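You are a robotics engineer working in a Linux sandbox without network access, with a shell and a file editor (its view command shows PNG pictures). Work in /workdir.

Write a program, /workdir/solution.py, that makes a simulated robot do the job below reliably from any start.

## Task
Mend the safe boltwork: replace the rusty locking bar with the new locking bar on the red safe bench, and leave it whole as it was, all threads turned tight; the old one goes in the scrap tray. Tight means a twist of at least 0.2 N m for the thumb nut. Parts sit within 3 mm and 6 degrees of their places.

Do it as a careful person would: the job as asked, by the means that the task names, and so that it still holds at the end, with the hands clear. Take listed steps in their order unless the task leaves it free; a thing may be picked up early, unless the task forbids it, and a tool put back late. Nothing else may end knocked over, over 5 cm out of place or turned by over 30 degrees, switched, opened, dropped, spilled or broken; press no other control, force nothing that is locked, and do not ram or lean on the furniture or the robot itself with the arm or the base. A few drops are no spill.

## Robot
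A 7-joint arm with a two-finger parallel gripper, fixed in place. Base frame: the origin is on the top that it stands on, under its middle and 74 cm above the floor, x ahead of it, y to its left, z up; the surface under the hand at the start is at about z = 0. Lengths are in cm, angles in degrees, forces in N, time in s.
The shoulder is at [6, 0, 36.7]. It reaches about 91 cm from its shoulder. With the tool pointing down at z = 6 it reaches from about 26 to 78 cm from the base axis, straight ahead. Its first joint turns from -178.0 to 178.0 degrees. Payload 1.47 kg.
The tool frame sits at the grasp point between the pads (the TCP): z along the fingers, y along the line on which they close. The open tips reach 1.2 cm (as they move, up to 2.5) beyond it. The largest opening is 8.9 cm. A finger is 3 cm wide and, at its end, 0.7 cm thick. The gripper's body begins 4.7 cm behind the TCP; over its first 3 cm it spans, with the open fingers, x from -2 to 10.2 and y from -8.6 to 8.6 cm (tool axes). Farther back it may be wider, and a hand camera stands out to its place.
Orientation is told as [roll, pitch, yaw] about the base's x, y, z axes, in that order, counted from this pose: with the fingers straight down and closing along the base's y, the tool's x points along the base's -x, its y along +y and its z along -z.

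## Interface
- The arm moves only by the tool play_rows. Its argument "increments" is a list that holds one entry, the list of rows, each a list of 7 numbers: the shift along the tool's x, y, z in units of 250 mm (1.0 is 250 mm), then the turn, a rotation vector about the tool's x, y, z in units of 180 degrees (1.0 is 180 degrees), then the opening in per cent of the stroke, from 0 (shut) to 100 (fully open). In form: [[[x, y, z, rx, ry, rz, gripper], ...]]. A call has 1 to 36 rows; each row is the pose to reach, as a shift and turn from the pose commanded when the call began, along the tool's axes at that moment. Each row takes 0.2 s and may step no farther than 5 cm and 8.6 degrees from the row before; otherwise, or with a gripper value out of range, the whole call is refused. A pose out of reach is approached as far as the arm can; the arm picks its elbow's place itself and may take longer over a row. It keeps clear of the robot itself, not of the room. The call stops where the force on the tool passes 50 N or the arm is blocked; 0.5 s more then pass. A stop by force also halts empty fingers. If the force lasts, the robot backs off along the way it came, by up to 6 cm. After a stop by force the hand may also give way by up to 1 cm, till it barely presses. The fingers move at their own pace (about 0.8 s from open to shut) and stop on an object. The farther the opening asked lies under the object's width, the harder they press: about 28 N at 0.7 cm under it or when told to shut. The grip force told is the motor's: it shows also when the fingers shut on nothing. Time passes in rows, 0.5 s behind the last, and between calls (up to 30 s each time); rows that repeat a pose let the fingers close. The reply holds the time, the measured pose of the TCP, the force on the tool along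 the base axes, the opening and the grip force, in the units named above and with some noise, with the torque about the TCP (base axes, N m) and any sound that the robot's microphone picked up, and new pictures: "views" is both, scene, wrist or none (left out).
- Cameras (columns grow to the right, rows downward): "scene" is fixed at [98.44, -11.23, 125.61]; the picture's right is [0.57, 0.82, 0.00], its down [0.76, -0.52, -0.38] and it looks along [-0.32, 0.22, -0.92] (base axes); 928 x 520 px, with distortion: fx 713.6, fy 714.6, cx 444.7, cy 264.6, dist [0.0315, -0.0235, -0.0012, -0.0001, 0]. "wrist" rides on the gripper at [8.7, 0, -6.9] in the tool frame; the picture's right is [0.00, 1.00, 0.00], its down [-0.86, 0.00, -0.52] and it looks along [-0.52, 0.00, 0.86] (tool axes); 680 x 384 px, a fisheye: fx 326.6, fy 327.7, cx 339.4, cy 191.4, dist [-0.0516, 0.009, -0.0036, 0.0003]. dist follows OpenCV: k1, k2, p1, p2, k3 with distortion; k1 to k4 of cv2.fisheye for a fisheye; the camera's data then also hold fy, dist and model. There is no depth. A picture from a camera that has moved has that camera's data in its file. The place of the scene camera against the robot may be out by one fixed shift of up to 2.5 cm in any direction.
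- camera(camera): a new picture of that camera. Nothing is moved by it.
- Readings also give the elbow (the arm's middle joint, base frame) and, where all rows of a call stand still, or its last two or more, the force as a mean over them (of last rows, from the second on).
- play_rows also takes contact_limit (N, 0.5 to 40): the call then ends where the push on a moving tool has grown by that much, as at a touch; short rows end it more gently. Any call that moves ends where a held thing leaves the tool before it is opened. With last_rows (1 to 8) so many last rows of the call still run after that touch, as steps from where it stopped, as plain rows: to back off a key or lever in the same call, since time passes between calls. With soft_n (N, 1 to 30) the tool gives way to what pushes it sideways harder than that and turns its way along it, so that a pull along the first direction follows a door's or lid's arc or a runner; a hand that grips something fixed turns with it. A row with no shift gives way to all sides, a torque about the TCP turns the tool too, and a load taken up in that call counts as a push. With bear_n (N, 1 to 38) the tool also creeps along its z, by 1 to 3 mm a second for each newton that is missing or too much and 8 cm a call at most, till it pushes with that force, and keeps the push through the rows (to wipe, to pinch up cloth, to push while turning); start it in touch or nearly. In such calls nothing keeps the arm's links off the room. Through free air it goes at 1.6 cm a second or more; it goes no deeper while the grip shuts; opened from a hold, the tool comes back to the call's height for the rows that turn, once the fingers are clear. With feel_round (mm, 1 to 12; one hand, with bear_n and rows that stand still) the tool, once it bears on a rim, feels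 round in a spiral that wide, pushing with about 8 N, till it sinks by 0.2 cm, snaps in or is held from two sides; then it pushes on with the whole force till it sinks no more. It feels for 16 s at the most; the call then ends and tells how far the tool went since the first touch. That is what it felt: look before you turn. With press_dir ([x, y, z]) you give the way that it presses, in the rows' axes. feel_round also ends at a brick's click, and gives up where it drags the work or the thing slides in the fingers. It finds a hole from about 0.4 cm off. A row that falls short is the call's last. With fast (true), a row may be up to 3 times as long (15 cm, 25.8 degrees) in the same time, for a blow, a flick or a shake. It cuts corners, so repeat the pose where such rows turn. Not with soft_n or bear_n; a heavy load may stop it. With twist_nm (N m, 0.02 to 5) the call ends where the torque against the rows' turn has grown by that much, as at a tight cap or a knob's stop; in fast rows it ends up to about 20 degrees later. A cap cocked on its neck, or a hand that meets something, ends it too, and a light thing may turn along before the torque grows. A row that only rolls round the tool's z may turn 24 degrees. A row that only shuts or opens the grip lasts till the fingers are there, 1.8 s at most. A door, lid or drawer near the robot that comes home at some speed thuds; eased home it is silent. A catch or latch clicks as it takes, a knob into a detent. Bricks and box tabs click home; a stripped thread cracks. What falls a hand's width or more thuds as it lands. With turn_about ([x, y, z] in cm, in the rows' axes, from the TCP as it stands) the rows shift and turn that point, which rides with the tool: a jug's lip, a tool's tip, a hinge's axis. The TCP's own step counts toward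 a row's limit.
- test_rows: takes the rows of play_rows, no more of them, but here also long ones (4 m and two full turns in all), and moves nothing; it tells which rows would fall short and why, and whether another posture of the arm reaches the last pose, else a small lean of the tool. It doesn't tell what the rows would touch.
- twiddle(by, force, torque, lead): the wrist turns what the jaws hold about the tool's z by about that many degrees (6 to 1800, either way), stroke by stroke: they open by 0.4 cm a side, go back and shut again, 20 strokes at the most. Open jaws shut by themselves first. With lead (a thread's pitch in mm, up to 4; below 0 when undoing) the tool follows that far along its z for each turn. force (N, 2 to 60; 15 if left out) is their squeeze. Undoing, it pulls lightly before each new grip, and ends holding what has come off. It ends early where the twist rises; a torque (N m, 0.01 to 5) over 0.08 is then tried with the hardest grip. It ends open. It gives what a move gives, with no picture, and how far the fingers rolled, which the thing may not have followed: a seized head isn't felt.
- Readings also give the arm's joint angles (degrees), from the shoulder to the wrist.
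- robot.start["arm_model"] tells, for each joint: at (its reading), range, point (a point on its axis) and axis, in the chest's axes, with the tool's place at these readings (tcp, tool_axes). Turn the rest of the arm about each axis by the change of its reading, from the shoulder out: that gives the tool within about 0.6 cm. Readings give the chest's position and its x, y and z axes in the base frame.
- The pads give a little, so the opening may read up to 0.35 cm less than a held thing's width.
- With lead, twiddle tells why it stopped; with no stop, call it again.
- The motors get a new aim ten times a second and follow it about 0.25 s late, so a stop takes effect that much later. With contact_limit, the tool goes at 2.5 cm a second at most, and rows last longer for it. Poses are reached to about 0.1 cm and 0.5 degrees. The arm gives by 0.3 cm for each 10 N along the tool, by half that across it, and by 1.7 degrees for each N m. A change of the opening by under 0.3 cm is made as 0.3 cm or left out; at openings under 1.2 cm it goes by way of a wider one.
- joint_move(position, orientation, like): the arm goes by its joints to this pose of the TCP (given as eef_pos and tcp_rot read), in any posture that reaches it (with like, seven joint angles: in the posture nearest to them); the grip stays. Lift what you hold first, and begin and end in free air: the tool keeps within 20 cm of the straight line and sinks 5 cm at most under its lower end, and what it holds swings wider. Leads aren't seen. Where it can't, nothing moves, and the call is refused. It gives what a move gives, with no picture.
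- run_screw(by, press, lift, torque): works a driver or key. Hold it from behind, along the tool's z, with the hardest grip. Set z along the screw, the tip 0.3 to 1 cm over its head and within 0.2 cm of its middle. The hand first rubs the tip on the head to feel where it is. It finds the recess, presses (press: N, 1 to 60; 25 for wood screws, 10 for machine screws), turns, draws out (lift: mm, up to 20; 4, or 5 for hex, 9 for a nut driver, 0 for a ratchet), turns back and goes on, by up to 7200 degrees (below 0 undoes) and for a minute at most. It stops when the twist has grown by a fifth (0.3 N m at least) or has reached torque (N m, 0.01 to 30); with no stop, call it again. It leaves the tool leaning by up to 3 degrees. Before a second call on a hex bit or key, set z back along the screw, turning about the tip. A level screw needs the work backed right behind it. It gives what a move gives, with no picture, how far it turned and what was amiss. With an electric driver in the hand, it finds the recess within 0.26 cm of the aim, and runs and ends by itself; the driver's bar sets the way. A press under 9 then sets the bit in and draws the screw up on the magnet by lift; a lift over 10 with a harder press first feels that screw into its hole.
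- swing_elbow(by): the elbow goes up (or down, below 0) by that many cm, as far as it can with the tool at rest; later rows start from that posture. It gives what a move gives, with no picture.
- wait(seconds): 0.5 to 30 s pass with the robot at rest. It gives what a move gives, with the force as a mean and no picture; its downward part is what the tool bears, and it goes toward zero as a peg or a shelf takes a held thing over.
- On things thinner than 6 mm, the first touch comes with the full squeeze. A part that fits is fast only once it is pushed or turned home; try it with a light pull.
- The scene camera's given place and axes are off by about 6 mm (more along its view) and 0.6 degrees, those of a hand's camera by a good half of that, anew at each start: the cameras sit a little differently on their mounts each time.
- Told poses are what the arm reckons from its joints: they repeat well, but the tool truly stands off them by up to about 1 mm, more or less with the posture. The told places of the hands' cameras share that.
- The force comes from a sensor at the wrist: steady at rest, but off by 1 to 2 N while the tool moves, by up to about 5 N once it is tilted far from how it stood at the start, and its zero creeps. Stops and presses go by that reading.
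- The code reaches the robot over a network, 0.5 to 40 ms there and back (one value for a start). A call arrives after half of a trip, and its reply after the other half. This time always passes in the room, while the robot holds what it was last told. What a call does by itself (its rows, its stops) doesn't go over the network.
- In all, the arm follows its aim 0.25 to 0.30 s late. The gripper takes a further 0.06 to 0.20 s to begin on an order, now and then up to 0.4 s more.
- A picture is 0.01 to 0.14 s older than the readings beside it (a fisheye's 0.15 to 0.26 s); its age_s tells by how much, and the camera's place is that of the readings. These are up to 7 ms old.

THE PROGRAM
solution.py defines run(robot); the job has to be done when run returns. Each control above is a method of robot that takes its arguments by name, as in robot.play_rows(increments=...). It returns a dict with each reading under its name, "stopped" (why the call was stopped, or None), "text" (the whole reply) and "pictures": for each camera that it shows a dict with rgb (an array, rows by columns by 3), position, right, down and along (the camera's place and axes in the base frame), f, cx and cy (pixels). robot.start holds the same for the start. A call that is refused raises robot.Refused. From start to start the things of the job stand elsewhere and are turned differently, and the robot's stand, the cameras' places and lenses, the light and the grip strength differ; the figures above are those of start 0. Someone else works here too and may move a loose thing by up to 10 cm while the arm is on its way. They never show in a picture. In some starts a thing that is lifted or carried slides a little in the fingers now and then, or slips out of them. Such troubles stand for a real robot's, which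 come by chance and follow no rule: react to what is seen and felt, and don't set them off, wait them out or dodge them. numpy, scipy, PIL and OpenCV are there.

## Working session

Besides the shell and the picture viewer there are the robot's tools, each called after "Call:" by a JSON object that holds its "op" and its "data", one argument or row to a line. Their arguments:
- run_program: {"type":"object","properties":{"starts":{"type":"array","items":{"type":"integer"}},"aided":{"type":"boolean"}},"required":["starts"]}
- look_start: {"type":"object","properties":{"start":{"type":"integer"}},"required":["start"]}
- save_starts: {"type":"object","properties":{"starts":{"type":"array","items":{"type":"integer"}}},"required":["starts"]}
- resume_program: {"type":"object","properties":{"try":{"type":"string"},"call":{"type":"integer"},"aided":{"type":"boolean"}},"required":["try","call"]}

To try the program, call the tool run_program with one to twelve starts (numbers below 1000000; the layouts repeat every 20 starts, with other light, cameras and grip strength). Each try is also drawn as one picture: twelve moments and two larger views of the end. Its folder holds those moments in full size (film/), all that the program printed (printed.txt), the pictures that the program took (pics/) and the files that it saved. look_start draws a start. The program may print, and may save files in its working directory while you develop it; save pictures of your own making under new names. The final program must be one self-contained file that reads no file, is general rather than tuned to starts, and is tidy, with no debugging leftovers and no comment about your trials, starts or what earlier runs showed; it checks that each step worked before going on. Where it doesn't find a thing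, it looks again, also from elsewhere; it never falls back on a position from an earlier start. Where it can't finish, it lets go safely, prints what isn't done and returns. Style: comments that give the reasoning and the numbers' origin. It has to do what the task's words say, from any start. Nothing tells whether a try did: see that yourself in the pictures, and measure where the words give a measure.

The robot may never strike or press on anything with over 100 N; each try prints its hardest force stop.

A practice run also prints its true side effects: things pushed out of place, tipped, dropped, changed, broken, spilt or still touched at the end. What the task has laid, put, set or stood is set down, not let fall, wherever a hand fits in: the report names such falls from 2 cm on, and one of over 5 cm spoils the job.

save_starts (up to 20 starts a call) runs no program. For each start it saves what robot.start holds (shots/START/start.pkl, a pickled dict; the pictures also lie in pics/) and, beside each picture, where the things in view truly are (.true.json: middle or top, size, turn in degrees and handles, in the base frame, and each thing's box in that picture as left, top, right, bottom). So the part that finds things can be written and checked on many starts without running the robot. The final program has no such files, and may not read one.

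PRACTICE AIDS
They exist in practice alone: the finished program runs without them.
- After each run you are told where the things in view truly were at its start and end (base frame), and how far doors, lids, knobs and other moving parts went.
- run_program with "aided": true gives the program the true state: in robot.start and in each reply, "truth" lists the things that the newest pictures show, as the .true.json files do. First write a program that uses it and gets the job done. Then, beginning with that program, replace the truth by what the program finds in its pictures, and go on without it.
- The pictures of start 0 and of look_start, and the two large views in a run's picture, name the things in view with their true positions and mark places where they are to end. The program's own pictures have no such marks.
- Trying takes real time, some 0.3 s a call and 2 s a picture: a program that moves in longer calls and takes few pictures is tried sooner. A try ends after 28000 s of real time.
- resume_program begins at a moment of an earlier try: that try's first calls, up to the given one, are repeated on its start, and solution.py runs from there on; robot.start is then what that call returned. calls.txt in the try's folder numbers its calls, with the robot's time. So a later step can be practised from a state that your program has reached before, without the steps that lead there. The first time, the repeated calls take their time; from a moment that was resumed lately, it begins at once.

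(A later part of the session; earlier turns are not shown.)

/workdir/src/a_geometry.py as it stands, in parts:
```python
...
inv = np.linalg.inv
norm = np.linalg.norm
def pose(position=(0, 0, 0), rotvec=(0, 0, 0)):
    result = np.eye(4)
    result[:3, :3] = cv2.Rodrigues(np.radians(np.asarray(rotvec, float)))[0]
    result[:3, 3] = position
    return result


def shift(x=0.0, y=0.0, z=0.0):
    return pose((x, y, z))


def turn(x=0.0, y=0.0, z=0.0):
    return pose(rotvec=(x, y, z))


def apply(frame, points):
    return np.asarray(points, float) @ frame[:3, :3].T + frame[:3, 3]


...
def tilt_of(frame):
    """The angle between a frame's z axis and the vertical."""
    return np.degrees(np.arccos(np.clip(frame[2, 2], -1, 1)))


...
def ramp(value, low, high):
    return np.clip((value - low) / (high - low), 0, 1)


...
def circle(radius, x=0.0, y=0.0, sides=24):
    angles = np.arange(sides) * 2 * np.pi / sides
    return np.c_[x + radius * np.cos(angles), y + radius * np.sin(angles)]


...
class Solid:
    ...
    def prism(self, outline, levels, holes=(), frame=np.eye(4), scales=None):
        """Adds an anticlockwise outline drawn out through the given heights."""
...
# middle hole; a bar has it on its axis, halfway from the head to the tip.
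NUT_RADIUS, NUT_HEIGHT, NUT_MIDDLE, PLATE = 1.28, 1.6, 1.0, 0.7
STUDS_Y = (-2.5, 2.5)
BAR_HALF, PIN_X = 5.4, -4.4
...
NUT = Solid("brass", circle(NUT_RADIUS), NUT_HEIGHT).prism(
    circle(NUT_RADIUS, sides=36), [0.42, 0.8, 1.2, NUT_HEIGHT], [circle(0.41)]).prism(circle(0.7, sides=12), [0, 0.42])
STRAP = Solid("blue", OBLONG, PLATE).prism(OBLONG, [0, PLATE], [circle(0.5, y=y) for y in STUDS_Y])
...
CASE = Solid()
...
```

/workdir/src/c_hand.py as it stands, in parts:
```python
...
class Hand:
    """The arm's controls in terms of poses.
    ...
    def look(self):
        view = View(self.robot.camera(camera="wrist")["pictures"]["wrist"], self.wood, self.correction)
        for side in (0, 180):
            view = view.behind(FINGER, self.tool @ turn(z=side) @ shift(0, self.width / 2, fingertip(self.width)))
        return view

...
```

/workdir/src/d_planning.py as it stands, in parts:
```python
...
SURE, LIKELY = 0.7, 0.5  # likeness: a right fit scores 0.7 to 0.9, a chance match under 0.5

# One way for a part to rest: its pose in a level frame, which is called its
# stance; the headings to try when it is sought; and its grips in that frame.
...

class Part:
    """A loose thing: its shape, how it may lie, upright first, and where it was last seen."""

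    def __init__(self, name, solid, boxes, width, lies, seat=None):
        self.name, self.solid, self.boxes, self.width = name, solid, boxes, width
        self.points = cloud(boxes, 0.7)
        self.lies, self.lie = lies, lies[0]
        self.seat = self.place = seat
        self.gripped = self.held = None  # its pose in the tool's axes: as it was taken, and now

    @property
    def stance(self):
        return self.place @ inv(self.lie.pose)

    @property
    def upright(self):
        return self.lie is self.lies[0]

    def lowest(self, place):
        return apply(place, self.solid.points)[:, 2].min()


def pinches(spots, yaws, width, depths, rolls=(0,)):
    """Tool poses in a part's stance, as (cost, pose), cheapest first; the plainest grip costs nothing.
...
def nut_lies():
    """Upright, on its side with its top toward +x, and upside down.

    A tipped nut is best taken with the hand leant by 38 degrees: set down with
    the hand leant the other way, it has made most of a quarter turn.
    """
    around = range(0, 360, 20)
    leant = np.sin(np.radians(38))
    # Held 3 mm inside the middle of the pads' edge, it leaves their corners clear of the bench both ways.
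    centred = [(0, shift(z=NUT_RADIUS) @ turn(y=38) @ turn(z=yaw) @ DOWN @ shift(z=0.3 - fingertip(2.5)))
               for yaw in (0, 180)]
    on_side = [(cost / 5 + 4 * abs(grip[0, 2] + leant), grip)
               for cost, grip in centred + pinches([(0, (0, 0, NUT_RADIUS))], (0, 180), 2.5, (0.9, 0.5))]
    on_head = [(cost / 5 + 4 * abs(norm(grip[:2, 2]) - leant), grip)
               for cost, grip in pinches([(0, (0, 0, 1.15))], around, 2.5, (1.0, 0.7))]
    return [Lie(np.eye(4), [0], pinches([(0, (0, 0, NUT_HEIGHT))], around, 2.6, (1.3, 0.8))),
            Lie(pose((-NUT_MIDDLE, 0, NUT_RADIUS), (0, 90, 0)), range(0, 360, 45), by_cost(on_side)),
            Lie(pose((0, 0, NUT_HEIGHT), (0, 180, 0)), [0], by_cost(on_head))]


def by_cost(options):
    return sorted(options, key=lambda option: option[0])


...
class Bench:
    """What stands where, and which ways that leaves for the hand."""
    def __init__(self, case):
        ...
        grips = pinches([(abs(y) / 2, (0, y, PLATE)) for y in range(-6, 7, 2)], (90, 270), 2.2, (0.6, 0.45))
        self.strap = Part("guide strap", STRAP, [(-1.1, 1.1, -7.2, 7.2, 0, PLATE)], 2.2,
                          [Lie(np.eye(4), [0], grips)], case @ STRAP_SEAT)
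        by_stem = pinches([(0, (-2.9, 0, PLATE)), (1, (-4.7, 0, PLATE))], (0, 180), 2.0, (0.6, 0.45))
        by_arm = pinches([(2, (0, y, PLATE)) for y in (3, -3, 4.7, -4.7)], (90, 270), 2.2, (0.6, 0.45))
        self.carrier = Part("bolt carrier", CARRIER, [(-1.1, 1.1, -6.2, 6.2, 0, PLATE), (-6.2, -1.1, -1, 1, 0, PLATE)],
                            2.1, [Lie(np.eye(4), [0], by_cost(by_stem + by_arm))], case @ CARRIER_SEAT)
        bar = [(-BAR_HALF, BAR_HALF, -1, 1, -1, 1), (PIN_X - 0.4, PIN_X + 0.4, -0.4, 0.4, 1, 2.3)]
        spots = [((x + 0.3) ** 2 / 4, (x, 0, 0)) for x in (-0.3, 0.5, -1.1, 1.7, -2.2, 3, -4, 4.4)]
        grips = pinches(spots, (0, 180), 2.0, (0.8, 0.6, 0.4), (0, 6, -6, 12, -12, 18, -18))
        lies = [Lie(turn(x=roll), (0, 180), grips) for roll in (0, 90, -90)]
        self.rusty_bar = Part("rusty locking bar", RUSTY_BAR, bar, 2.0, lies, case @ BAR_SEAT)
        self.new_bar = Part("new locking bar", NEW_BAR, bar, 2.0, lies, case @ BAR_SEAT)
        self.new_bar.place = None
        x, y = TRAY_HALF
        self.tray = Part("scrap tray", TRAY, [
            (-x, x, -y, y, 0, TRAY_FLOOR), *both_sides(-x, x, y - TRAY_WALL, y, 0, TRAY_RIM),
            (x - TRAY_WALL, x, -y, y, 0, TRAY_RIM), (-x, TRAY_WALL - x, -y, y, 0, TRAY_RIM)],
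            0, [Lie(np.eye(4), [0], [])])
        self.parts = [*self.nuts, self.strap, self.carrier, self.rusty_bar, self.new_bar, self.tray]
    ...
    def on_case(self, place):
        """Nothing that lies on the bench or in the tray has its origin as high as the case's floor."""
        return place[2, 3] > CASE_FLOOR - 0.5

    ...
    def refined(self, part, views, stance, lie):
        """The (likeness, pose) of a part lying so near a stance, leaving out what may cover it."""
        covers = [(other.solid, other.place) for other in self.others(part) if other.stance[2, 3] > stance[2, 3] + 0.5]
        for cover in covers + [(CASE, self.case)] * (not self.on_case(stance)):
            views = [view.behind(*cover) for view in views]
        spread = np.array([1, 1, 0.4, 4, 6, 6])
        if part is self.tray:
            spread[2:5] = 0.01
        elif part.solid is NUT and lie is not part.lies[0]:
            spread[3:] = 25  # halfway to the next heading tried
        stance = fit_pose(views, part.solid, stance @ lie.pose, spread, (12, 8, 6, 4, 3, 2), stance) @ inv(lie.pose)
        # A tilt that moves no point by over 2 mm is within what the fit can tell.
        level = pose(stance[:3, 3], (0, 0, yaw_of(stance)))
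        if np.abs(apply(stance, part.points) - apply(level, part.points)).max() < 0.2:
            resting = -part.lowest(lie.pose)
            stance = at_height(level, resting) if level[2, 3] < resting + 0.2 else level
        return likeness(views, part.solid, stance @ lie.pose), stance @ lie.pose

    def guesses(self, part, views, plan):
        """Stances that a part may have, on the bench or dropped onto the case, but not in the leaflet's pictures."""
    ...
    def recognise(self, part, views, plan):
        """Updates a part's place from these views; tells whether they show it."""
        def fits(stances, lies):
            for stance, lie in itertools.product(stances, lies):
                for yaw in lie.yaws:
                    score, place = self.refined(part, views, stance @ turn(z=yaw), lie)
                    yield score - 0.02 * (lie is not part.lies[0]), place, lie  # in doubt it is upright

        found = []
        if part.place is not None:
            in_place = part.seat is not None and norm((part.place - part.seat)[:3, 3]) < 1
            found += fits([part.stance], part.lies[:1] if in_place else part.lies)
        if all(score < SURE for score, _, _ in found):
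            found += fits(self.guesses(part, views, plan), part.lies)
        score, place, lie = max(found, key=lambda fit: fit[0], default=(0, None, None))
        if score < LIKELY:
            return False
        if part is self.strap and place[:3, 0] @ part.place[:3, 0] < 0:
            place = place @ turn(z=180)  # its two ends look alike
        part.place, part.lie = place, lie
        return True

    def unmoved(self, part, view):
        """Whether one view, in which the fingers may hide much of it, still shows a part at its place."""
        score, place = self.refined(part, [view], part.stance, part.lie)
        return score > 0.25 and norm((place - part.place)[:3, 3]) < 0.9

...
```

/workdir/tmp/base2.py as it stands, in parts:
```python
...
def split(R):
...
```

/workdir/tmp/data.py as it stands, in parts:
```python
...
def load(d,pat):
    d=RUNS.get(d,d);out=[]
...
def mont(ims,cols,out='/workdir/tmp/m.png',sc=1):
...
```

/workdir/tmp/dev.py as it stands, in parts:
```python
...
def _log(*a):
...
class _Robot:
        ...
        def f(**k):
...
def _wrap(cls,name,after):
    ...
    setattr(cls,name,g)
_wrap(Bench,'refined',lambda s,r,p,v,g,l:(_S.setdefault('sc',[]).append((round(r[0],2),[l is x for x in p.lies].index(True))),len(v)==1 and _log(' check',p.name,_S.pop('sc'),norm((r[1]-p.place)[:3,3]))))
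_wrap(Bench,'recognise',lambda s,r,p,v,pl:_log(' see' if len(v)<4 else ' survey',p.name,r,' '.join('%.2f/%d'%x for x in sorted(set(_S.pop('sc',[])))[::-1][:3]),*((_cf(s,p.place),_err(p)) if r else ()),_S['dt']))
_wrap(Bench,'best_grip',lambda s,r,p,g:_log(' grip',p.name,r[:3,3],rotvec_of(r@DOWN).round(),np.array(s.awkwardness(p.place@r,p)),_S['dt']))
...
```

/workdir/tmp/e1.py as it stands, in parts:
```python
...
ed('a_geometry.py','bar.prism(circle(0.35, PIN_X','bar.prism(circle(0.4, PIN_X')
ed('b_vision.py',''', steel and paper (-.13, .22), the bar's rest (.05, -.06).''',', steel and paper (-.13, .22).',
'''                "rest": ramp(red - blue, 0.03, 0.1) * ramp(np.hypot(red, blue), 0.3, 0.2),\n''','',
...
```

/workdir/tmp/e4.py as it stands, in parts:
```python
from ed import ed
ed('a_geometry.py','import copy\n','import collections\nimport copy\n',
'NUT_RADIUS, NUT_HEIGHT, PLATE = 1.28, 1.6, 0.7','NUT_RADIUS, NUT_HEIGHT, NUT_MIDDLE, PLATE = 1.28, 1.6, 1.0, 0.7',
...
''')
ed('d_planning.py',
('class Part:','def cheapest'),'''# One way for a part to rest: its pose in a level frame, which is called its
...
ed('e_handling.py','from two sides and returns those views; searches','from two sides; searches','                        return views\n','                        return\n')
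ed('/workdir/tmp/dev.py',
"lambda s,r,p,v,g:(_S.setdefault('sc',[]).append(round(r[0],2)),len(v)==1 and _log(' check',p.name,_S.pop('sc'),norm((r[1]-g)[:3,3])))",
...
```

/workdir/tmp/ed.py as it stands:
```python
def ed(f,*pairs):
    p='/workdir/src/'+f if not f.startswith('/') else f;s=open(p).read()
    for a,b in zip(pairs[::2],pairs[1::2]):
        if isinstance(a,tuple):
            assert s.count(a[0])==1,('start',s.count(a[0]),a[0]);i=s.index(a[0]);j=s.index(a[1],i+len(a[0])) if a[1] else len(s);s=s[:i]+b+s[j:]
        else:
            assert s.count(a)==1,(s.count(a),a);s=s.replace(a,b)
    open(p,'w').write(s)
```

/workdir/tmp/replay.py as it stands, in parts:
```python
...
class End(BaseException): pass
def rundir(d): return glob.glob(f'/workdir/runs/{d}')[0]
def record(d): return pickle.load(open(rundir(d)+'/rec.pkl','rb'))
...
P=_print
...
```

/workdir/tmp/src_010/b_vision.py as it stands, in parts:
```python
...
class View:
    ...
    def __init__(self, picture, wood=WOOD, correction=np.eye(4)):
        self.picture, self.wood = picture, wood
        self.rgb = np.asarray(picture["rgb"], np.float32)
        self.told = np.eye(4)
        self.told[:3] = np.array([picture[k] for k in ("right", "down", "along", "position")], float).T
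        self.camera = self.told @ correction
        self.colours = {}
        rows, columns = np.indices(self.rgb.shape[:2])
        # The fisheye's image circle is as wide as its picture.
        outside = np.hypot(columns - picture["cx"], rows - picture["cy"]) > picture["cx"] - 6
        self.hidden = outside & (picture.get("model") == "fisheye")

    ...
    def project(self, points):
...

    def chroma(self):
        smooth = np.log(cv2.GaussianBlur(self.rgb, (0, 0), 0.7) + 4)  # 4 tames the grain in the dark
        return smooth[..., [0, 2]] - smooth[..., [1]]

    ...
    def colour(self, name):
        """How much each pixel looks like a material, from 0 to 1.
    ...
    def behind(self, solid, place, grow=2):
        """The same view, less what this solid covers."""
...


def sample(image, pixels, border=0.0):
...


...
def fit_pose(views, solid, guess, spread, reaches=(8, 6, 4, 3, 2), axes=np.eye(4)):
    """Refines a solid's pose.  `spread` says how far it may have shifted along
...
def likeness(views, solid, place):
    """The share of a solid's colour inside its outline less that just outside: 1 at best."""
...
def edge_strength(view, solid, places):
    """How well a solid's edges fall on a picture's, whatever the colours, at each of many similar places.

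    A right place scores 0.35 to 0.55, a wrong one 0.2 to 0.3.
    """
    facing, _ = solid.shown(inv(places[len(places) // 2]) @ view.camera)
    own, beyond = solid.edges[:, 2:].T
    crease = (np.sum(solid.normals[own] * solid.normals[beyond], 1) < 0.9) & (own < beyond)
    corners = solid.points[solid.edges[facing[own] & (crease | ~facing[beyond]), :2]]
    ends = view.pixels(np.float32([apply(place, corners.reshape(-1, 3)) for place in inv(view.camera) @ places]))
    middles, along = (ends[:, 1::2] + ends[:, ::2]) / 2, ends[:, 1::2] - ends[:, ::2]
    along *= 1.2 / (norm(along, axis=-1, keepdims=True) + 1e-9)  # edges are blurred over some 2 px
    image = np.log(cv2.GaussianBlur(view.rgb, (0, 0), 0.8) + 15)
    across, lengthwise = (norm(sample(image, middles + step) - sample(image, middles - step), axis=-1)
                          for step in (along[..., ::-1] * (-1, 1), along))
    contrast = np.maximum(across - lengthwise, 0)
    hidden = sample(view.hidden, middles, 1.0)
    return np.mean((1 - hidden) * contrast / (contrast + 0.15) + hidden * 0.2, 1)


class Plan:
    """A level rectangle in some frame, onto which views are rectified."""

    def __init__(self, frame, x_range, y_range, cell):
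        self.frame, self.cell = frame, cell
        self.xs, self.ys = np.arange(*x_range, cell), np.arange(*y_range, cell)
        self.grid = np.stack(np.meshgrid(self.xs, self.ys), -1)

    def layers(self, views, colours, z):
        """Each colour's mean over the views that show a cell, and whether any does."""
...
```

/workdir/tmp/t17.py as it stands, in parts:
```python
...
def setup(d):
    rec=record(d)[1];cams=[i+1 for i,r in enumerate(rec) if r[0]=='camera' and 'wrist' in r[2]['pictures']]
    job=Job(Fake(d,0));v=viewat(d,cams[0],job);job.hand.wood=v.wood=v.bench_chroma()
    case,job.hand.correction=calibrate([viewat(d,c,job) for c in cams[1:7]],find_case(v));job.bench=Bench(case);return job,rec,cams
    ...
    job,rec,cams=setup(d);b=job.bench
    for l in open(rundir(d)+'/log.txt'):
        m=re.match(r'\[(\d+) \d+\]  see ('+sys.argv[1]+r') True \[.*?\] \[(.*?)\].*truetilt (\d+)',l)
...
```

```bash
cd /workdir/tmp && cat > mkpairs.py <<'E'
# dataset of recorded view pairs: (run, call, name, old estimate, truth, case, correction, wood, pictures, readings)
from t17 import *
out=[]
for d in sorted(x.split('/')[-1] for g in sys.argv[1:] for x in glob.glob('/workdir/runs/'+g)):
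    try: job,rec,cams=setup(d)
    except Exception as e: P(d,e);continue
    b=job.bench
    for l in open(rundir(d)+'/log.txt'):
        m=re.match(r'\[(\d+) \d+\]  see (new locking bar|rusty locking bar|thumb nut) True .*?\[([-\d. ]*?)\] err.*truetilt (\d+)',l)
        if not m: continue
        c=int(m[1]);x=np.array(m[3].split(),float)
        ks=cams[cams.index(c)-1:cams.index(c)+1]
        out.append(dict(run=d,call=c,name=m[2],x=x,tilt=int(m[4]),truth=rec[c-1][2]['truth'],case=b.case,corr=job.hand.correction,wood=job.hand.wood,
          pics=[rec[k-1][2]['pictures']['wrist'] for k in ks],reads=[{q:w for q,w in [o for n,_,o in rec[:k] if 'eef_pos' in o][-1].items() if q!='pictures'} for k in ks]))
pickle.dump(out,open('pairs.pk','wb'));P(len(out))
E
time python mkpairs.py '009*' '010*'
cat > pairs.py <<'E'
from replay import *
PAIRS=pickle.load(open('/workdir/tmp/pairs.pk','rb'))
def views_of(e):
    vs=[]
    for p,r in zip(e['pics'],e['reads']):
        class R:
            start=r
            def camera(s,**k): return {'pictures':{'wrist':dict(p,rgb=cv2.imdecode(p['rgb'],1))}}
        h=Hand(R());h.wood=e['wood'];h.correction=e['corr'];vs.append(h.look())
    return vs
_B={}
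def bench_of(e):
    if e['run'] not in _B: _B[e['run']]=Bench(e['case'])
    b=_B[e['run']];p=[p for p in b.parts if p.name==e['name']][0]
    for q in b.parts: q.place=None
    x=e['x'];p.place=b.case@pose(x[:3],(0,0,x[3]));p.lie=p.lies[0];_S['truth']=e['truth'];_S['t']=e['call']
    return b,p
def truth_of(e):
    c=apply(e['case'],e['x'][:3])
    return min([t for t in e['truth'] if t['name']==e['name'].replace('new ','') and 'centre' in t],key=lambda t:norm(t['centre']-c))
E
python - <<'E'
import sys;sys.path.insert(0,'/workdir/tmp')
from pairs import *
import collections
P(collections.Counter((e['name'],e['tilt']>45) for e in PAIRS))
P([ (e['run'],e['call'],e['name'],e['tilt']) for e in PAIRS if e['tilt']>20])
P(truth_of([e for e in PAIRS if e['tilt']>45][0]))
E
```

```text
241
Counter({('thumb nut', False): 130, ('new locking bar', False): 51, ('rusty locking bar', False): 43, ('new locking bar', True): 10, ('thumb nut', True): 7})
[('009_start26', 201, 'new locking bar', 90), ('009_start26', 205, 'new locking bar', 90), ('009_start26', 209, 'new locking bar', 90), ('009_start26', 213, 'new locking bar', 90), ('009_start26', 217, 'new locking bar', 90), ('009_start26', 221, 'new locking bar', 90), ('009_start26', 225, 'new locking bar', 90), ('009_start26', 229, 'new locking bar', 90), ('009_start26', 233, 'new locking bar', 90), ('010_start37', 47, 'thumb nut', 112), ('010_start37', 51, 'thumb nut', 112), ('010_start37', 71, 'thumb nut', 90), ('010_start37', 183, 'new locking bar', 90), ('010_start37', 318, 'thumb nut', 90), ('010_start37', 331, 'thumb nut', 90), ('010_start37', 352, 'thumb nut', 90), ('010_start37', 402, 'thumb nut', 90)]
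{'name': 'locking bar', 'centre': [34.2, 40.5, 1.0], 'size': [10.8, 2.0, 3.3], 'yaw': -83.0, 'tilt': 90, 'foot_top_z': [0.0, 2.0]}
real	0m53.260s
user	0m47.170s
sys	0m1.536s
```

```bash
cd /workdir/tmp && cat > t18.py <<'E'
from pairs import *
ims=[]
for run,call in [('009_start26',188),('009_start26',201),('009_start29',214),('010_start37',183),('010_start25',165),('010_start25',291),('010_start30',165),('010_start36',174),('010_start38',None),('010_start20',None)]:
    e=[e for e in PAIRS if e['run']==run and e['name'].startswith('new') and call in (None,e['call'])][0]
    b,p=bench_of(e);c=apply(p.place,(PIN_X+.5,0,0.5))
    for v in views_of(e):
        q=v.project(c).astype(int);im=v.rgb[max(0,q[1]-60):q[1]+60,q[0]-60:q[0]+60]
        ims.append(cv2.resize(np.uint8(np.clip(im*1.2,0,255)),(300,300),interpolation=cv2.INTER_CUBIC))
mont(ims,4)
E
python t18.py
```

```text
(no output)
```

View /workdir/tmp/m.png

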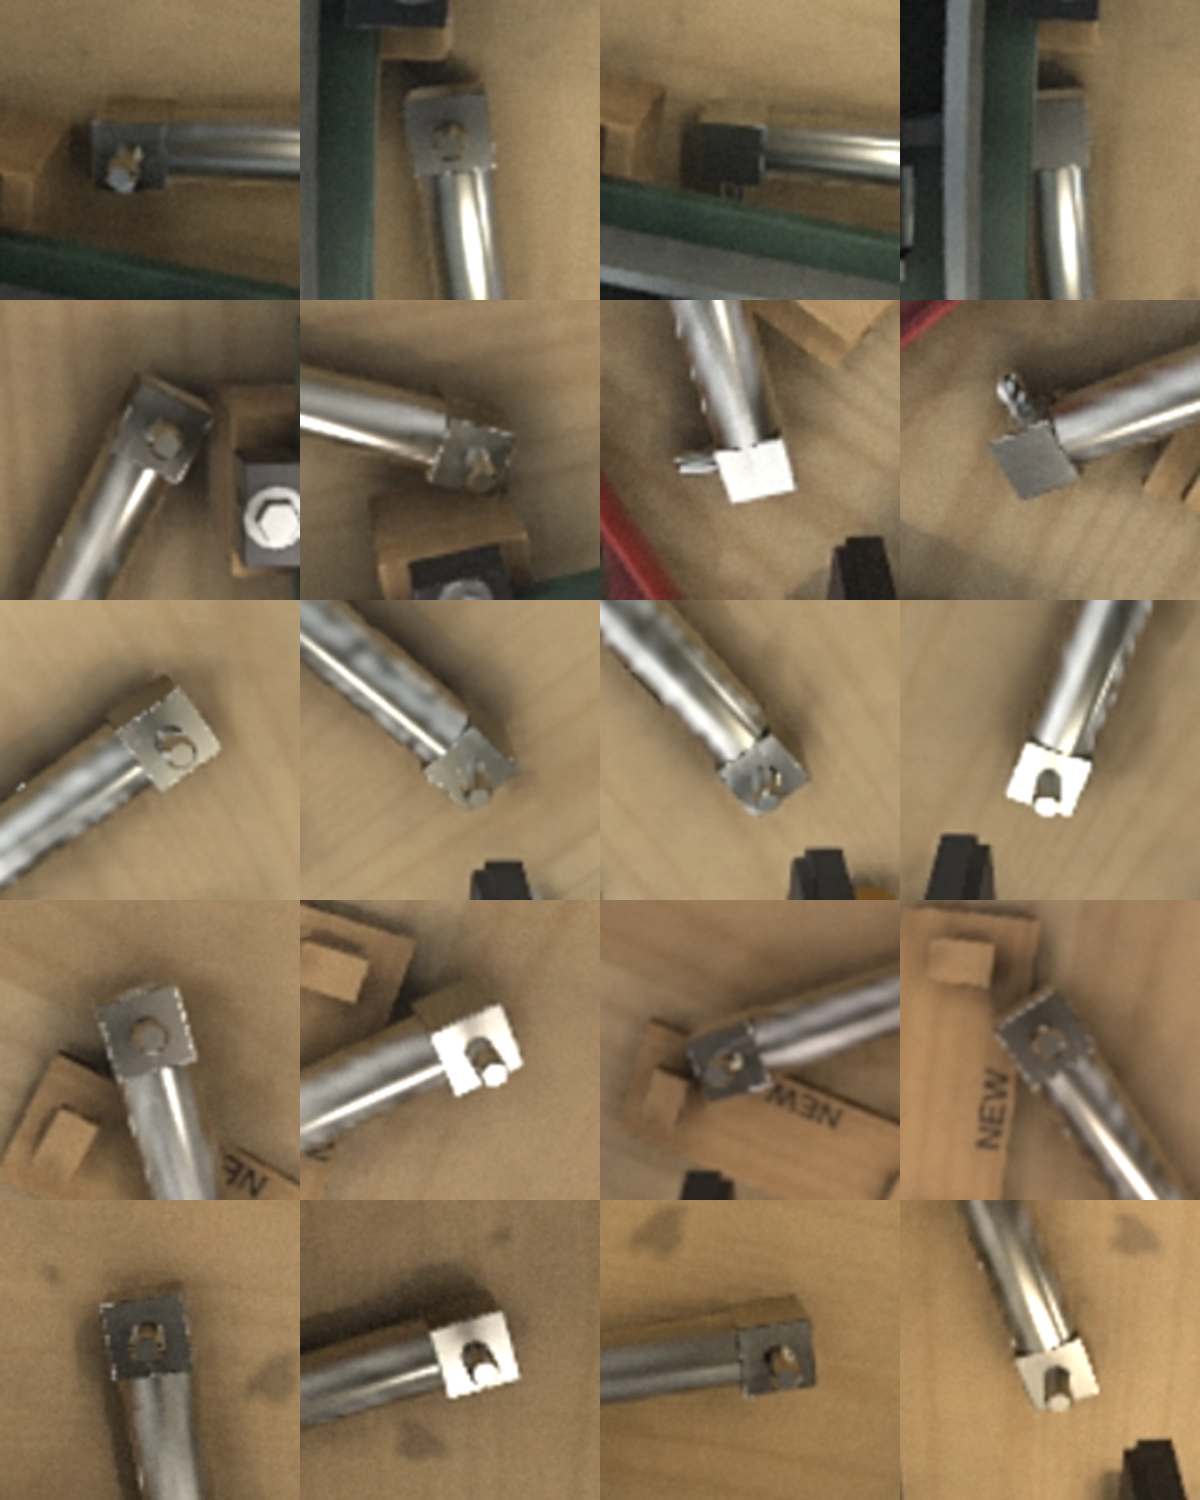

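```bash
cd /workdir/tmp && cat > t19.py <<'E'
from pairs import *
g=np.array([(x,y) for x in np.linspace(-.6,.6,13) for y in np.linspace(-.6,.6,13) if x*x+y*y<.37])
A=np.c_[g,np.ones(len(g))]
def busy(v,pts):
    im=np.log(cv2.GaussianBlur(v.rgb,(0,0),1.0)+15);q=v.project(pts);s=sample(im,q);h=sample(v.hidden,q,1.)>.01
    if h.mean()>.3: return np.nan
    r=s[~h]-A[~h]@np.linalg.lstsq(A[~h],s[~h],rcond=None)[0];return r.std()
seen=set()
for e in PAIRS:
    if not e['name'].startswith(sys.argv[1]): continue
    k=(e['run'],tuple(e['x'][:2].round()))
    if k in seen: continue
    seen.add(k)
    b,p=bench_of(e);vs=views_of(e)
    sc,pl=b.refined(p,vs,p.place,p.lies[0])
    if not b.on_case(pl): vs=[v.behind(CASE,b.case) for v in vs]
    pin=[[ (sample(v.colour(p.solid.colour),v.project(apply(pl,np.c_[g*(.4,.7)+(PIN_X,s*1.8),np.full(len(g),.3)])))).mean() for v in vs] for s in (1,-1)]
    P(e['run'],e['call'],e['tilt'],e['x'][:3],(100*np.array([busy(v,apply(pl,np.c_[g+(PIN_X,0),np.ones(len(g))])) for v in vs])).round(1),np.ravel(pin))
E
python t19.py new; python t19.py rusty
```

```text
009_start26 188 0 [-10.4 -11.3   1. ] [15.8  8.1] [0.   0.   0.   0.26]
009_start26 201 90 [-11.   -9.8   1. ] [1.6 nan] [0.   0.   0.64 0.75]
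009_start29 214 0 [-4.8 13.8  1. ] [14.1  nan] [0.02 0.   0.   0.  ]
009_start32 183 0 [ 20.3 -14.3   1.2] [13.5  nan] [0.01 0.   0.   0.  ]
009_start36 204 5 [ 15.2 -11.5   1.3] [10.1  9.2] [0. 0. 0. 0.]
009_start38 182 0 [ -5.3 -14.    1. ] [16.7 39.8] [0.   0.01 0.   0.  ]
009_start38 218 0 [-34.5 -25.7   1. ] [15.7 36.1] [0. 0. 0. 0.]
010_start20 165 0 [ -6.8 -13.3   1.2] [16.1 30.4] [0. 0. 0. 0.]
010_start21 165 0 [ 11.  -11.4   1. ] [ 9.8 24.9] [0. 0. 0. 0.]
010_start25 165 3 [ 11.6 -12.8   1.4] [11.1  6.3] [0. 0. 0. 0.]
010_start25 204 0 [ 16.6 -15.    1. ] [ 8.2 24.9] [0. 0. 0. 0.]
010_start26 169 0 [-10.3 -11.3   1. ] [15.9  7.4] [0.   0.   0.   0.39]
010_start26 190 0 [-3.  16.5  1. ] [10.2  7.4] [0.   0.   0.   0.13]
010_start26 233 0 [ 0.  16.5  1. ] [10.1  7.5] [0.   0.   0.   0.09]
010_start26 348 0 [ 0.3 16.6  1. ] [11.9  8.7] [0.   0.   0.   0.05]
010_start27 168 0 [ 20.2 -10.5   1. ] [15.2 28.7] [0. 0. 0. 0.]
010_start27 177 0 [ 11.1 -13.5   1. ] [13.  10.1] [0.   0.   0.   0.03]
010_start27 181 0 [ 11.1 -13.4   1. ] [32.1 12.6] [0.   0.   0.03 0.01]
010_start29 165 0 [-4.8 13.9  0.9] [14.1  nan] [0.09 0.   0.   0.  ]
010_start30 165 11 [16.8 -6.6  1.6] [ 7.4 30.9] [0.   0.   0.07 0.  ]
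010_start30 185 0 [-26.9 -18.    1. ] [17.8 33.4] [0. 0. 0. 0.]
010_start33 165 0 [ -3.6 -14.9   1. ] [12.  11.9] [0. 0. 0. 0.]
010_start35 165 0 [ 8.5 -8.   1. ] [24.6 10.1] [0.1  0.23 0.16 0.22]
010_start36 174 5 [ 15.2 -11.4   1.5] [13.1  8.3] [0. 0. 0. 0.]
010_start37 183 90 [13.7 -3.6  1.4] [0.9 1.3] [1. 1. 0. 0.]
010_start38 165 0 [ -5.4 -14.    1. ] [10.4 38.1] [0.   0.03 0.   0.  ]
009_start26 158 0 [-3.2  0.   6.1] [ nan 17.1] [0. 0. 0. 0.]
009_start26 184 0 [15.   6.6  1.2] [14.9  8.1] [0.   0.01 0.   0.02]
009_start29 184 0 [-3.3 -0.1  6.1] [16.  13.2] [0. 0. 0. 0.]
009_start29 210 0 [16.   3.6  1.2] [11.9  8.2] [0. 0. 0. 0.]
009_start32 153 0 [-3.2  0.   6.2] [nan 9.6] [0. 0. 0. 0.]
009_start32 179 0 [13.  10.6  1.4] [10.7  7.1] [0.   0.   0.01 0.  ]
009_start36 174 0 [-3.2  0.   6.2] [ 8.8 19.9] [0. 0. 0. 0.]
009_start36 200 0 [9.6 5.9 1.4] [11.1  9. ] [0. 0. 0. 0.]
009_start38 152 0 [-3.2 -0.   6.2] [ 9.9 13.3] [0. 0. 0. 0.]
009_start38 178 0 [ 11.3 -13.9   1.4] [14.1  9.1] [0. 0. 0. 0.]
010_start20 137 0 [-3.2 -0.   6.2] [15.6 15.6] [0.   0.   0.01 0.  ]
010_start20 161 0 [10.4  3.6  1.4] [14.4 15. ] [0.02 0.01 0.05 0.  ]
010_start21 137 0 [-3.1  0.   6.3] [15.3 16.7] [0.   0.   0.01 0.  ]
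010_start21 161 0 [10.8  7.4  1.5] [10.5 13.9] [0.   0.   0.   0.01]
010_start25 137 0 [-3.1 -0.2  6.3] [8.5 nan] [0.   0.01 0.   0.  ]
010_start25 161 0 [10.6  9.6  1.4] [ 9.2 11.3] [0.01 0.16 0.   0.08]
010_start26 141 0 [-3.2  0.   6.1] [nan 18.] [0. 0. 0. 0.]
010_start26 165 0 [14.9  6.7  1.3] [13.   8.5] [0.01 0.02 0.   0.01]
010_start27 140 0 [-3.2  0.   6.2] [ 8.9 10.5] [0.   0.   0.01 0.  ]
010_start27 164 0 [13.5  5.5  1.4] [9.8 7.7] [0.   0.   0.01 0.  ]
010_start29 137 0 [-3.2 -0.1  6.1] [17.3 13.1] [0. 0. 0. 0.]
010_start29 161 0 [16.   3.5  1. ] [7.7 9.6] [0. 0. 0. 0.]
010_start30 137 0 [-3.2  0.   6.2] [16. 18.] [0.   0.   0.01 0.  ]
010_start30 161 0 [12.   8.8  1.4] [14.5  9.4] [0.02 0.   0.   0.  ]
010_start33 137 0 [-3.2  0.   6.2] [ 9.1 14.5] [0.   0.   0.01 0.  ]
010_start33 161 0 [12.3  6.   1.5] [10.4 11.3] [0.   0.   0.   0.03]
010_start35 137 0 [-3.2  0.   6.2] [ nan 16.3] [0. 0. 0. 0.]
010_start35 161 0 [12.6  7.9  1.5] [8.6 8.7] [0.02 0.19 0.   0.24]
010_start36 146 0 [-3.2  0.   6.2] [12.8 17.2] [0.   0.   0.01 0.  ]
010_start36 170 0 [9.6 6.  1.4] [12.5  7. ] [0.01 0.   0.   0.01]
010_start37 155 0 [-3.2 -0.   6.2] [nan nan] [0. 0. 0. 0.]
010_start37 179 0 [12.4  8.9  1.4] [11.1  7.5] [0.   0.01 0.   0.01]
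010_start38 137 0 [-3.2  0.   6.2] [14.8 13.6] [0.   0.   0.01 0.  ]
010_start38 161 0 [ 11.1 -13.9   1.4] [ 8.9 12. ] [0.   0.   0.01 0.03]
```

```bash
cd /workdir/tmp && cat > t20.py <<'E'
from pairs import *
seen=set();ims=[]
for e in PAIRS:
    if e['name']!='thumb nut' or (abs(e['x'][0])<.5 and e['x'][2]>7): continue
    k=(e['run'],tuple(e['x'][:2].round()))
    if k in seen: continue
    seen.add(k)
    b,p=bench_of(e);vs=views_of(e);t=truth_of(e);r=[]
    st=shift(*t['centre'][:2],t['foot_top_z'][0])
    for i,lie in enumerate(p.lies):
        best=(-1,)
        for yaw in lie.yaws:
            s=st@turn(z=yaw)
            pl=fit_pose(vs,NUT,s@lie.pose,[1,1,.4,4,6,6] if i!=1 else [1,1,.4,4,12,25],(12,8,6,4,3,2),s)
            s2=pl@inv(lie.pose);tl=tilt_of(pl)
            if abs(tl-90*i)>45: continue
            l=likeness(vs,NUT,pl);ed=np.mean([edge_strength(v,NUT,pl[None])[0] for v in vs])
            best=max(best,(l+ed,l,ed,p.lowest(pl),tl))
        r.append(np.array(best[1:]))
    P(e['run'][4:],e['call'],e['tilt'],*r)
    if e['tilt']>20 or len(ims)<4:
      for v in vs:
        q=v.project(t['centre']).astype(int);im=v.rgb[max(0,q[1]-45):q[1]+45,max(0,q[0]-45):q[0]+45]
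        ims.append(cv2.resize(np.uint8(np.clip(im*1.2,0,255)),(240,240),interpolation=cv2.INTER_CUBIC))
mont(ims,6)
E
python t20.py
```

```text
start26 60 0 [ 0.89  0.51 -0.12  2.37] [  0.86   0.31  -0.36 115.68] [  0.88   0.51   0.27 178.08]
start26 95 0 [ 0.89  0.53 -0.14  2.55] [  0.85   0.3   -0.44 112.4 ] [  0.89   0.52   0.26 178.13]
start29 57 0 [ 0.89  0.53 -0.14  2.02] [  0.85   0.29  -0.41 114.41] [  0.89   0.52   0.26 178.68]
start29 90 0 [ 0.82  0.56 -0.07  3.17] [  0.77   0.32  -0.33 113.85] [  0.82   0.55   0.32 177.57]
start32 57 0 [0.9  0.53 0.01 0.88] [  0.86   0.31  -0.27 114.22] [  0.9    0.53   0.41 179.37]
start32 90 0 [0.9  0.53 0.   0.29] [  0.86   0.32  -0.31 116.84] [  0.9    0.53   0.41 179.61]
start32 353 0 [0.88 0.52 0.08 1.66] [  0.84   0.28  -0.29 118.51] [  0.88   0.52   0.46 178.6 ]
start36 69 0 [ 0.9   0.52 -0.01  1.66] [  0.87   0.3   -0.27 116.29] [  0.9    0.52   0.39 178.67]
start36 111 0 [ 0.91  0.49 -0.02  1.85] [  0.87   0.28  -0.29 116.38] [  0.91   0.49   0.38 178.87]
start38 56 0 [0.91 0.53 0.04 0.25] [  0.87   0.29  -0.28 115.32] [  0.91   0.53   0.44 179.52]
start38 89 0 [ 0.91  0.5  -0.03  0.25] [  0.86   0.29  -0.39 116.73] [  0.91   0.5    0.37 179.54]
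start20 53 0 [ 0.91  0.52 -0.    0.87] [  0.88   0.31  -0.27 117.13] [  0.91   0.52   0.4  179.45]
start20 82 0 [0.88 0.54 0.04 0.38] [  0.84   0.34  -0.24 117.29] [  0.88   0.54   0.44 179.69]
start21 53 0 [0.88 0.52 0.06 1.76] [  0.85   0.3   -0.21 115.66] [  0.88   0.52   0.45 178.35]
start21 82 0 [ 0.9   0.53 -0.03  1.22] [  0.86   0.31  -0.33 117.63] [  0.9    0.52   0.38 178.94]
start25 53 0 [0.91 0.55 0.14 0.94] [  0.83   0.31  -0.19 114.91] [  0.9    0.53   0.53 178.96]
start25 82 0 [0.9  0.52 0.13 0.73] [  0.86   0.29  -0.11 115.17] [  0.9    0.52   0.55 179.88]
start26 56 0 [ 0.89  0.51 -0.02  2.29] [  0.86   0.3   -0.27 116.78] [  0.89   0.5    0.36 177.87]
start26 82 0 [ 0.87  0.56 -0.13  2.34] [  0.81   0.29  -0.33 117.97] [  0.86   0.56   0.28 178.94]
start27 56 0 [0.91 0.5  0.04 0.95] [  0.85   0.29  -0.29 116.47] [  0.9    0.5    0.44 179.14]
start27 85 0 [0.9  0.52 0.01 0.98] [  0.86   0.3   -0.26 115.97] [  0.9    0.5    0.41 179.02]
start29 53 0 [ 0.83  0.55 -0.11  2.73] [  0.78   0.31  -0.32 114.38] [  0.83   0.54   0.28 177.97]
start29 82 0 [ 0.89  0.54 -0.17  1.71] [  0.85   0.3   -0.4  114.76] [  0.89   0.54   0.23 178.72]
start29 267 0 [ 0.82  0.56 -0.13  3.07] [  0.79   0.32  -0.35 114.77] [  0.82   0.55   0.26 177.71]
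start30 53 0 [ 0.9   0.53 -0.05  1.13] [  0.87   0.31  -0.28 116.74] [  0.9    0.52   0.36 179.21]
start30 82 0 [ 0.91  0.53 -0.07  0.57] [ 0.87  0.3  -0.22 64.65] [  0.9    0.53   0.34 179.8 ]
start33 53 0 [0.9  0.5  0.04 1.48] [  0.86   0.28  -0.25 117.25] [  0.9    0.5    0.44 179.13]
start33 82 0 [0.9  0.51 0.04 2.77] [  0.85   0.29  -0.26 116.07] [  0.9    0.5    0.41 177.64]
start35 53 0 [0.89 0.51 0.06 1.53] [  0.85   0.29  -0.24 115.33] [  0.88   0.51   0.46 179.06]
start35 82 0 [ 0.89  0.5  -0.03  1.57] [  0.85   0.3   -0.33 116.37] [  0.88   0.49   0.37 178.86]
start36 53 0 [ 0.9   0.52 -0.12  0.52] [  0.86   0.3   -0.39 116.87] [  0.9    0.52   0.28 179.35]
start36 91 0 [ 0.9   0.5  -0.06  1.11] [  0.86   0.3   -0.35 117.32] [  0.9    0.49   0.34 179.01]
start37 47 112 [0.64 0.22 6.15 1.74] [  0.68   0.32   5.97 111.4 ] [  0.62   0.23   6.23 178.33]
start37 71 90 [ 0.68  0.31 -0.12  0.92] [ 0.85  0.42 -0.36 89.3 ] [  0.65   0.31   0.07 179.72]
start37 100 0 [ 0.9   0.54 -0.    0.4 ] [  0.85   0.31  -0.27 114.92] [  0.89   0.54   0.41 179.81]
start37 352 90 [ 0.72  0.3  -0.15  8.84] [ 0.89  0.4  -0.2  89.71] [  0.7    0.28   0.18 174.29]
start37 382 0 [ 0.83  0.53 -0.01  1.88] [  0.81   0.3   -0.32 115.31] [  0.83   0.53   0.39 178.37]
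start37 402 90 [ 0.68  0.31 -0.09  0.8 ] [ 0.87  0.42 -0.11 89.52] [  0.68   0.31   0.19 178.43]
start38 53 0 [0.91 0.5  0.01 0.47] [  0.86   0.29  -0.27 116.25] [  0.91   0.5    0.42 179.49]
start38 82 0 [0.91 0.52 0.05 1.01] [  0.87   0.28  -0.22 114.3 ] [  0.91   0.51   0.45 179.05]
start38 271 0 [0.7  0.63 0.09 0.6 ] [  0.65   0.28  -0.32 115.38] [  0.7    0.61   0.5  179.53]
```

View /workdir/tmp/m.png

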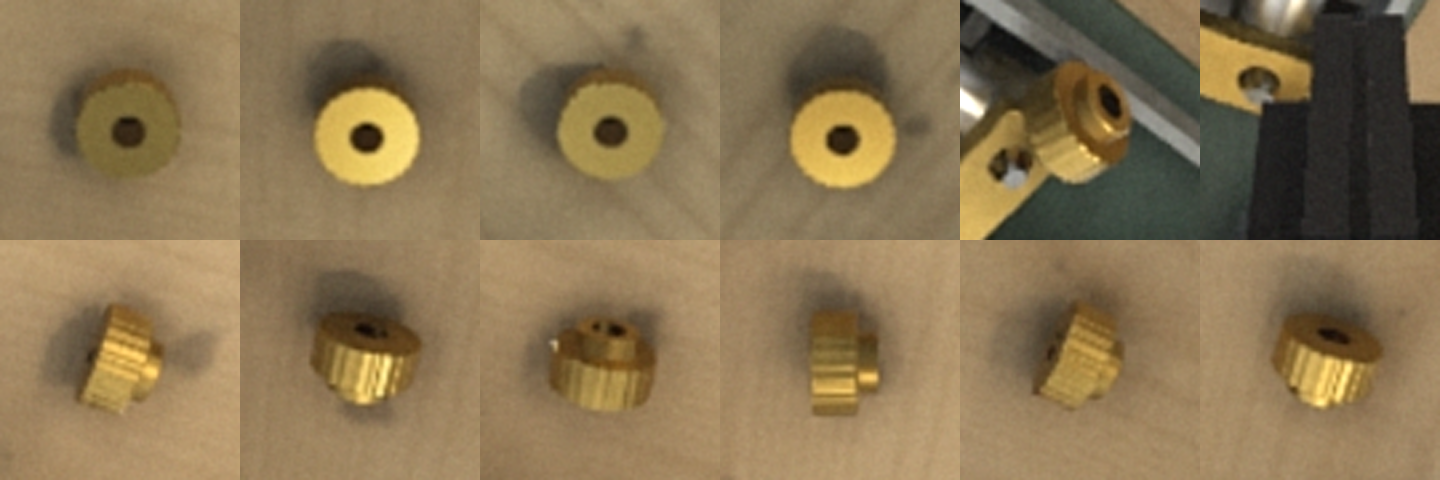

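```bash
cd /workdir/tmp && cat > e5.py <<'E'
from ed import ed
ed('b_vision.py','''class Plan:
''','''def plain(views, place, spots):
    """Whether any view shows a flat face bare at these spots of it.

    Its shade then keeps within 2 % of an even slope; a pin or boss on it makes that 6 % or more.
    """
    for view in views:
        pixels = view.project(apply(place, spots))
        shown = sample(view.hidden, pixels, 1.0) < 0.01
        if shown.mean() > 0.7:
            shades = sample(np.log(cv2.GaussianBlur(view.rgb, (0, 0), 1) + 15), pixels[shown])
            slope = np.c_[spots[shown, :2], np.ones(len(shades))]
            if np.std(shades - slope @ np.linalg.lstsq(slope, shades, rcond=None)[0]) < 0.04:
                return True
    return False


class Plan:
''')
E
python e5.py; cat > t21.py <<'E'
from pairs import *
spots=np.insert(np.vstack([circle(r) for r in (.6,.75,.9,1.05)]),2,NUT_HEIGHT,1)
def rough(view,place):
        pixels = view.project(apply(place, spots))
        shown = sample(view.hidden, pixels, 1.0) < 0.01
        if shown.mean() > 0.7:
            shades = sample(np.log(cv2.GaussianBlur(view.rgb, (0, 0), 1) + 15), pixels[shown])
            slope = np.c_[spots[shown, :2], np.ones(len(shades))]
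            return np.std(shades - slope @ np.linalg.lstsq(slope, shades, rcond=None)[0])
        return np.nan
seen=set();o=[]
for e in PAIRS:
    if e['name']!='thumb nut' or (abs(e['x'][0])<.5 and e['x'][2]>7) or e['tilt']>20: continue
    b,p=bench_of(e);vs=views_of(e)
    pl=b.refined(p,vs,p.place,p.lies[0])[1]
    o.append(sorted(100*rough(v,pl) for v in vs))
o=np.array(o);P(np.sort(o[:,0]).round(1));P(np.sort(o[:,1]).round(1))
E
python t21.py
```

```text
[0.9 0.9 0.9 0.9 0.9 1.  1.  1.  1.  1.  1.  1.  1.  1.  1.  1.  1.  1.1 1.1 1.1 1.1 1.1 1.1 1.1 1.1 1.1 1.1 1.1 1.1 1.1 1.2 1.2 1.2 1.2 1.2 1.2 1.2 1.3 1.3 1.3 1.3 1.4 1.4 1.4 1.4 1.6 1.6 1.6 2.1
 2.1 2.3 2.4 2.6 2.8 2.9 3.3 3.5]
[1.1 1.1 1.1 1.1 1.2 1.2 1.2 1.2 1.2 1.2 1.3 1.3 1.3 1.3 1.3 1.3 1.3 1.3 1.3 1.3 1.3 1.4 1.4 1.4 1.4 1.4 1.5 1.5 1.5 1.5 1.5 1.5 1.5 1.6 1.6 1.6 1.6 1.7 1.7 1.7 1.7 1.7 1.7 1.8 1.9 1.9 2.3 2.4 2.5
 2.8 2.9 3.  3.4 3.5 3.5 3.7 4.2]
```

```bash
cd /workdir/tmp && cat > e6.py <<'E'
from ed import ed
ed('b_vision.py',('def plain(','class Plan:'),'''def roughness(view, place, spots):
    """By what share a flat face's shade at these spots departs from an even slope; infinite if they are hidden."""
    pixels = view.project(apply(place, spots))
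    shown = sample(view.hidden, pixels, 1.0) < 0.01
    if shown.mean() < 0.7:
        return np.inf
    shades = sample(np.log(cv2.GaussianBlur(view.rgb, (0, 0), 1) + 15), pixels[shown])
    slope = np.c_[spots[shown, :2], np.ones(len(shades))]
    return np.std(shades - slope @ np.linalg.lstsq(slope, shades, rcond=None)[0])


''')
ed('d_planning.py',
('# One way for a part to rest','class Part:'),'''# One way for a part to rest: its pose in a level frame, which is called its stance; the
# headings to try when it is sought; its grips in that frame; and, where the outline leaves
# doubt, spots of its upper face and whether a pin or boss then stands among them.
Lie = collections.namedtuple("Lie", "pose yaws grips top studded", defaults=(None, False))
Fit = collections.namedtuple("Fit", "merit likeness place lie")


''',
'''    return [Lie(np.eye(4), [0], pinches([(0, (0, 0, NUT_HEIGHT))], around, 2.6, (1.3, 0.8))),
            Lie(pose((-NUT_MIDDLE, 0, NUT_RADIUS), (0, 90, 0)), range(0, 360, 45), by_cost(on_side)),
            Lie(pose((0, 0, NUT_HEIGHT), (0, 180, 0)), [0], by_cost(on_head))]
''','''    upright = pinches([(0, (0, 0, NUT_HEIGHT))], around, 2.6, (1.3, 0.8))
    radii = (0.6, 0.75, 0.9, 1.05)
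    return [Lie(np.eye(4), [0], upright, rings(radii, 0, NUT_HEIGHT)),
            Lie(pose((-NUT_MIDDLE, 0, NUT_RADIUS), (0, 90, 0)), range(0, 360, 45), by_cost(on_side)),
            Lie(pose((0, 0, NUT_HEIGHT), (0, 180, 0)), [0], by_cost(on_head), rings(radii, 0, NUT_HEIGHT - BOSS), True)]


def bar_lies():
    """With the pin up, to the right and to the left."""
    spots = [((x + 0.3) ** 2 / 4, (x, 0, 0)) for x in (-0.3, 0.5, -1.1, 1.7, -2.2, 3, -4, 4.4)]
    grips = pinches(spots, (0, 180), 2.0, (0.8, 0.6, 0.4), (0, 6, -6, 12, -12, 18, -18))
    return [Lie(turn(x=roll), (0, 180), grips, rings((0.2, 0.35, 0.5, 0.6), PIN_X, 1), roll == 0)
            for roll in (0, 90, -90)]


def rings(radii, x, z):
    return np.insert(np.vstack([circle(radius, x) for radius in radii]), 2, z, axis=1)
''',
('''        spots = [((x + 0.3) ** 2 / 4''','''        self.rusty_bar ='''),'''        lies = bar_lies()
''',
'''"""The (likeness, pose) of a part lying so near a stance, leaving out what may cover it."""''',
'''"""The fit of a part lying so near a stance, leaving out what may cover it."""''',
'''        elif part.solid is NUT and lie is not part.lies[0]:
            spread[3:] = 25  # halfway to the next heading tried
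''','''        elif len(lie.yaws) > 2:
            spread[4:] = 12, 25  # halfway to the next heading tried
''',
'''        return likeness(views, part.solid, stance @ lie.pose), stance @ lie.pose
''','''        place = stance @ lie.pose
        score = likeness(views, part.solid, place)
        # Colour hardly tells one lie from another; edges and the look of the upper face do.
        merit = score + np.mean([edge_strength(view, part.solid, place[None]) for view in views]) - tilt_of(stance) / 300
        if lie.top is not None:
            # A bare face is rough by 1 to 3.5 %, one with a pin or boss by 6 % or more.
            rough = min(roughness(view, stance, lie.top) for view in views)
            merit -= 0.3 * abs(ramp(rough, 0.03, 0.07) - lie.studded) * (rough < np.inf)
        return Fit(merit + 0.02 * (lie is part.lies[0]), score, place, lie)  # in doubt it is upright
''',
('''            for stance, lie in itertools.product(stances, lies):''','''        found = []
        if part.place'''),'''            return [self.refined(part, views, stance @ turn(z=yaw), lie)
                    for stance in stances for lie in lies for yaw in lie.yaws]

''',
('''        if all(score < SURE for score, _, _ in found):''','''        if part is self.strap and place'''),'''        if all(fit.likeness < SURE for fit in found):
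            found += fits(self.guesses(part, views, plan), part.lies)
        found = [fit for fit in found if fit.likeness > LIKELY]
        if not found:
            return False
        _, _, place, lie = max(found, key=lambda fit: fit.merit)
''',
'''        score, place = self.refined(part, [view], part.stance, part.lie)
        return score > 0.25 and norm((place - part.place)[:3, 3]) < 0.9''','''        fit = self.refined(part, [view], part.stance, part.lie)
        return fit.likeness > 0.25 and norm((fit.place - part.place)[:3, 3]) < 0.9''')
ed('a_geometry.py','NUT_RADIUS, NUT_HEIGHT, NUT_MIDDLE, PLATE = 1.28, 1.6, 1.0, 0.7','NUT_RADIUS, NUT_HEIGHT, NUT_MIDDLE, BOSS, PLATE = 1.28, 1.6, 1.0, 0.42, 0.7',
'[0.42, 0.8, 1.2, NUT_HEIGHT], [circle(0.41)]).prism(circle(0.7, sides=12), [0, 0.42])','[BOSS, 0.8, 1.2, NUT_HEIGHT], [circle(0.41)]).prism(circle(0.7, sides=12), [0, BOSS])')
ed('b_vision.py','''        self.colours = {}
        rows''','''        self.colours = {}
        self.shades = np.log(cv2.GaussianBlur(self.rgb, (0, 0), 0.9) + 15)  # 15 tames the grain in the dark
        rows''',
'''    image = np.log(cv2.GaussianBlur(view.rgb, (0, 0), 0.8) + 15)
    across, lengthwise = (norm(sample(image, middles + step) - sample(image, middles - step), axis=-1)''',
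'''    across, lengthwise = (norm(sample(view.shades, middles + step) - sample(view.shades, middles - step), axis=-1)''',
'sample(np.log(cv2.GaussianBlur(view.rgb, (0, 0), 1) + 15), pixels[shown])','sample(view.shades, pixels[shown])',
'(0, 0), 0.7) + 4)  # 4 tames the grain in the dark','(0, 0), 0.7) + 4)')
ed('/workdir/tmp/dev.py',("_wrap(Bench,'refined'","_wrap(Bench,'recognise'"),'''_wrap(Bench,'refined',lambda s,r,p,v,g,l:(_S.setdefault('sc',[]).append((round(r.merit,2),round(r.likeness,2),[l is x for x in p.lies].index(True))),len(v)==1 and _log(' check',p.name,_S.pop('sc')[0][1],norm((r.place-p.place)[:3,3]))))
def _tops():
    sc=sorted(_S.pop('sc',[]))[::-1];return ' '.join('%.2f(%.2f)/%d'%x for i,x in enumerate(sc) if x[2] not in [y[2] for y in sc[:i]])
''',"' '.join('%.2f/%d'%x for x in sorted(set(_S.pop('sc',[])))[::-1][:3])","_tops()")
E
python e6.py && cat > t22.py <<'E'
from pairs import *
seen=set();_S['echo']=True
for e in PAIRS:
    if not e['name'].startswith(sys.argv[1]) or (abs(e['x'][0])<.5 and e['x'][2]>7): continue
    k=(e['run'],tuple(e['x'][:2].round()))
    if k in seen: continue
    seen.add(k)
    b,p=bench_of(e);vs=views_of(e);P(e['run'][4:],end=' ')
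    b.recognise(p,vs,Plan(shift(*p.place[:2,3]),(-20,20),(-20,20),.25))
E
python t22.py new | cut -c1-170; python t22.py thumb | awk 'NR%4==0 || !/truetilt 0/' | cut -c1-170;  python t22.py rusty | awk 'NR%2==0' | cut -c1-170
```

```text
Traceback (most recent call last):
  File "/workdir/tmp/t22.py", line 2, in <module>
    seen=set();_S['echo']=True
               ^^
NameError: name '_S' is not defined
Traceback (most recent call last):
  File "/workdir/tmp/t22.py", line 2, in <module>
    seen=set();_S['echo']=True
               ^^
NameError: name '_S' is not defined
Traceback (most recent call last):
  File "/workdir/tmp/t22.py", line 2, in <module>
    seen=set();_S['echo']=True
               ^^
NameError: name '_S' is not defined
```

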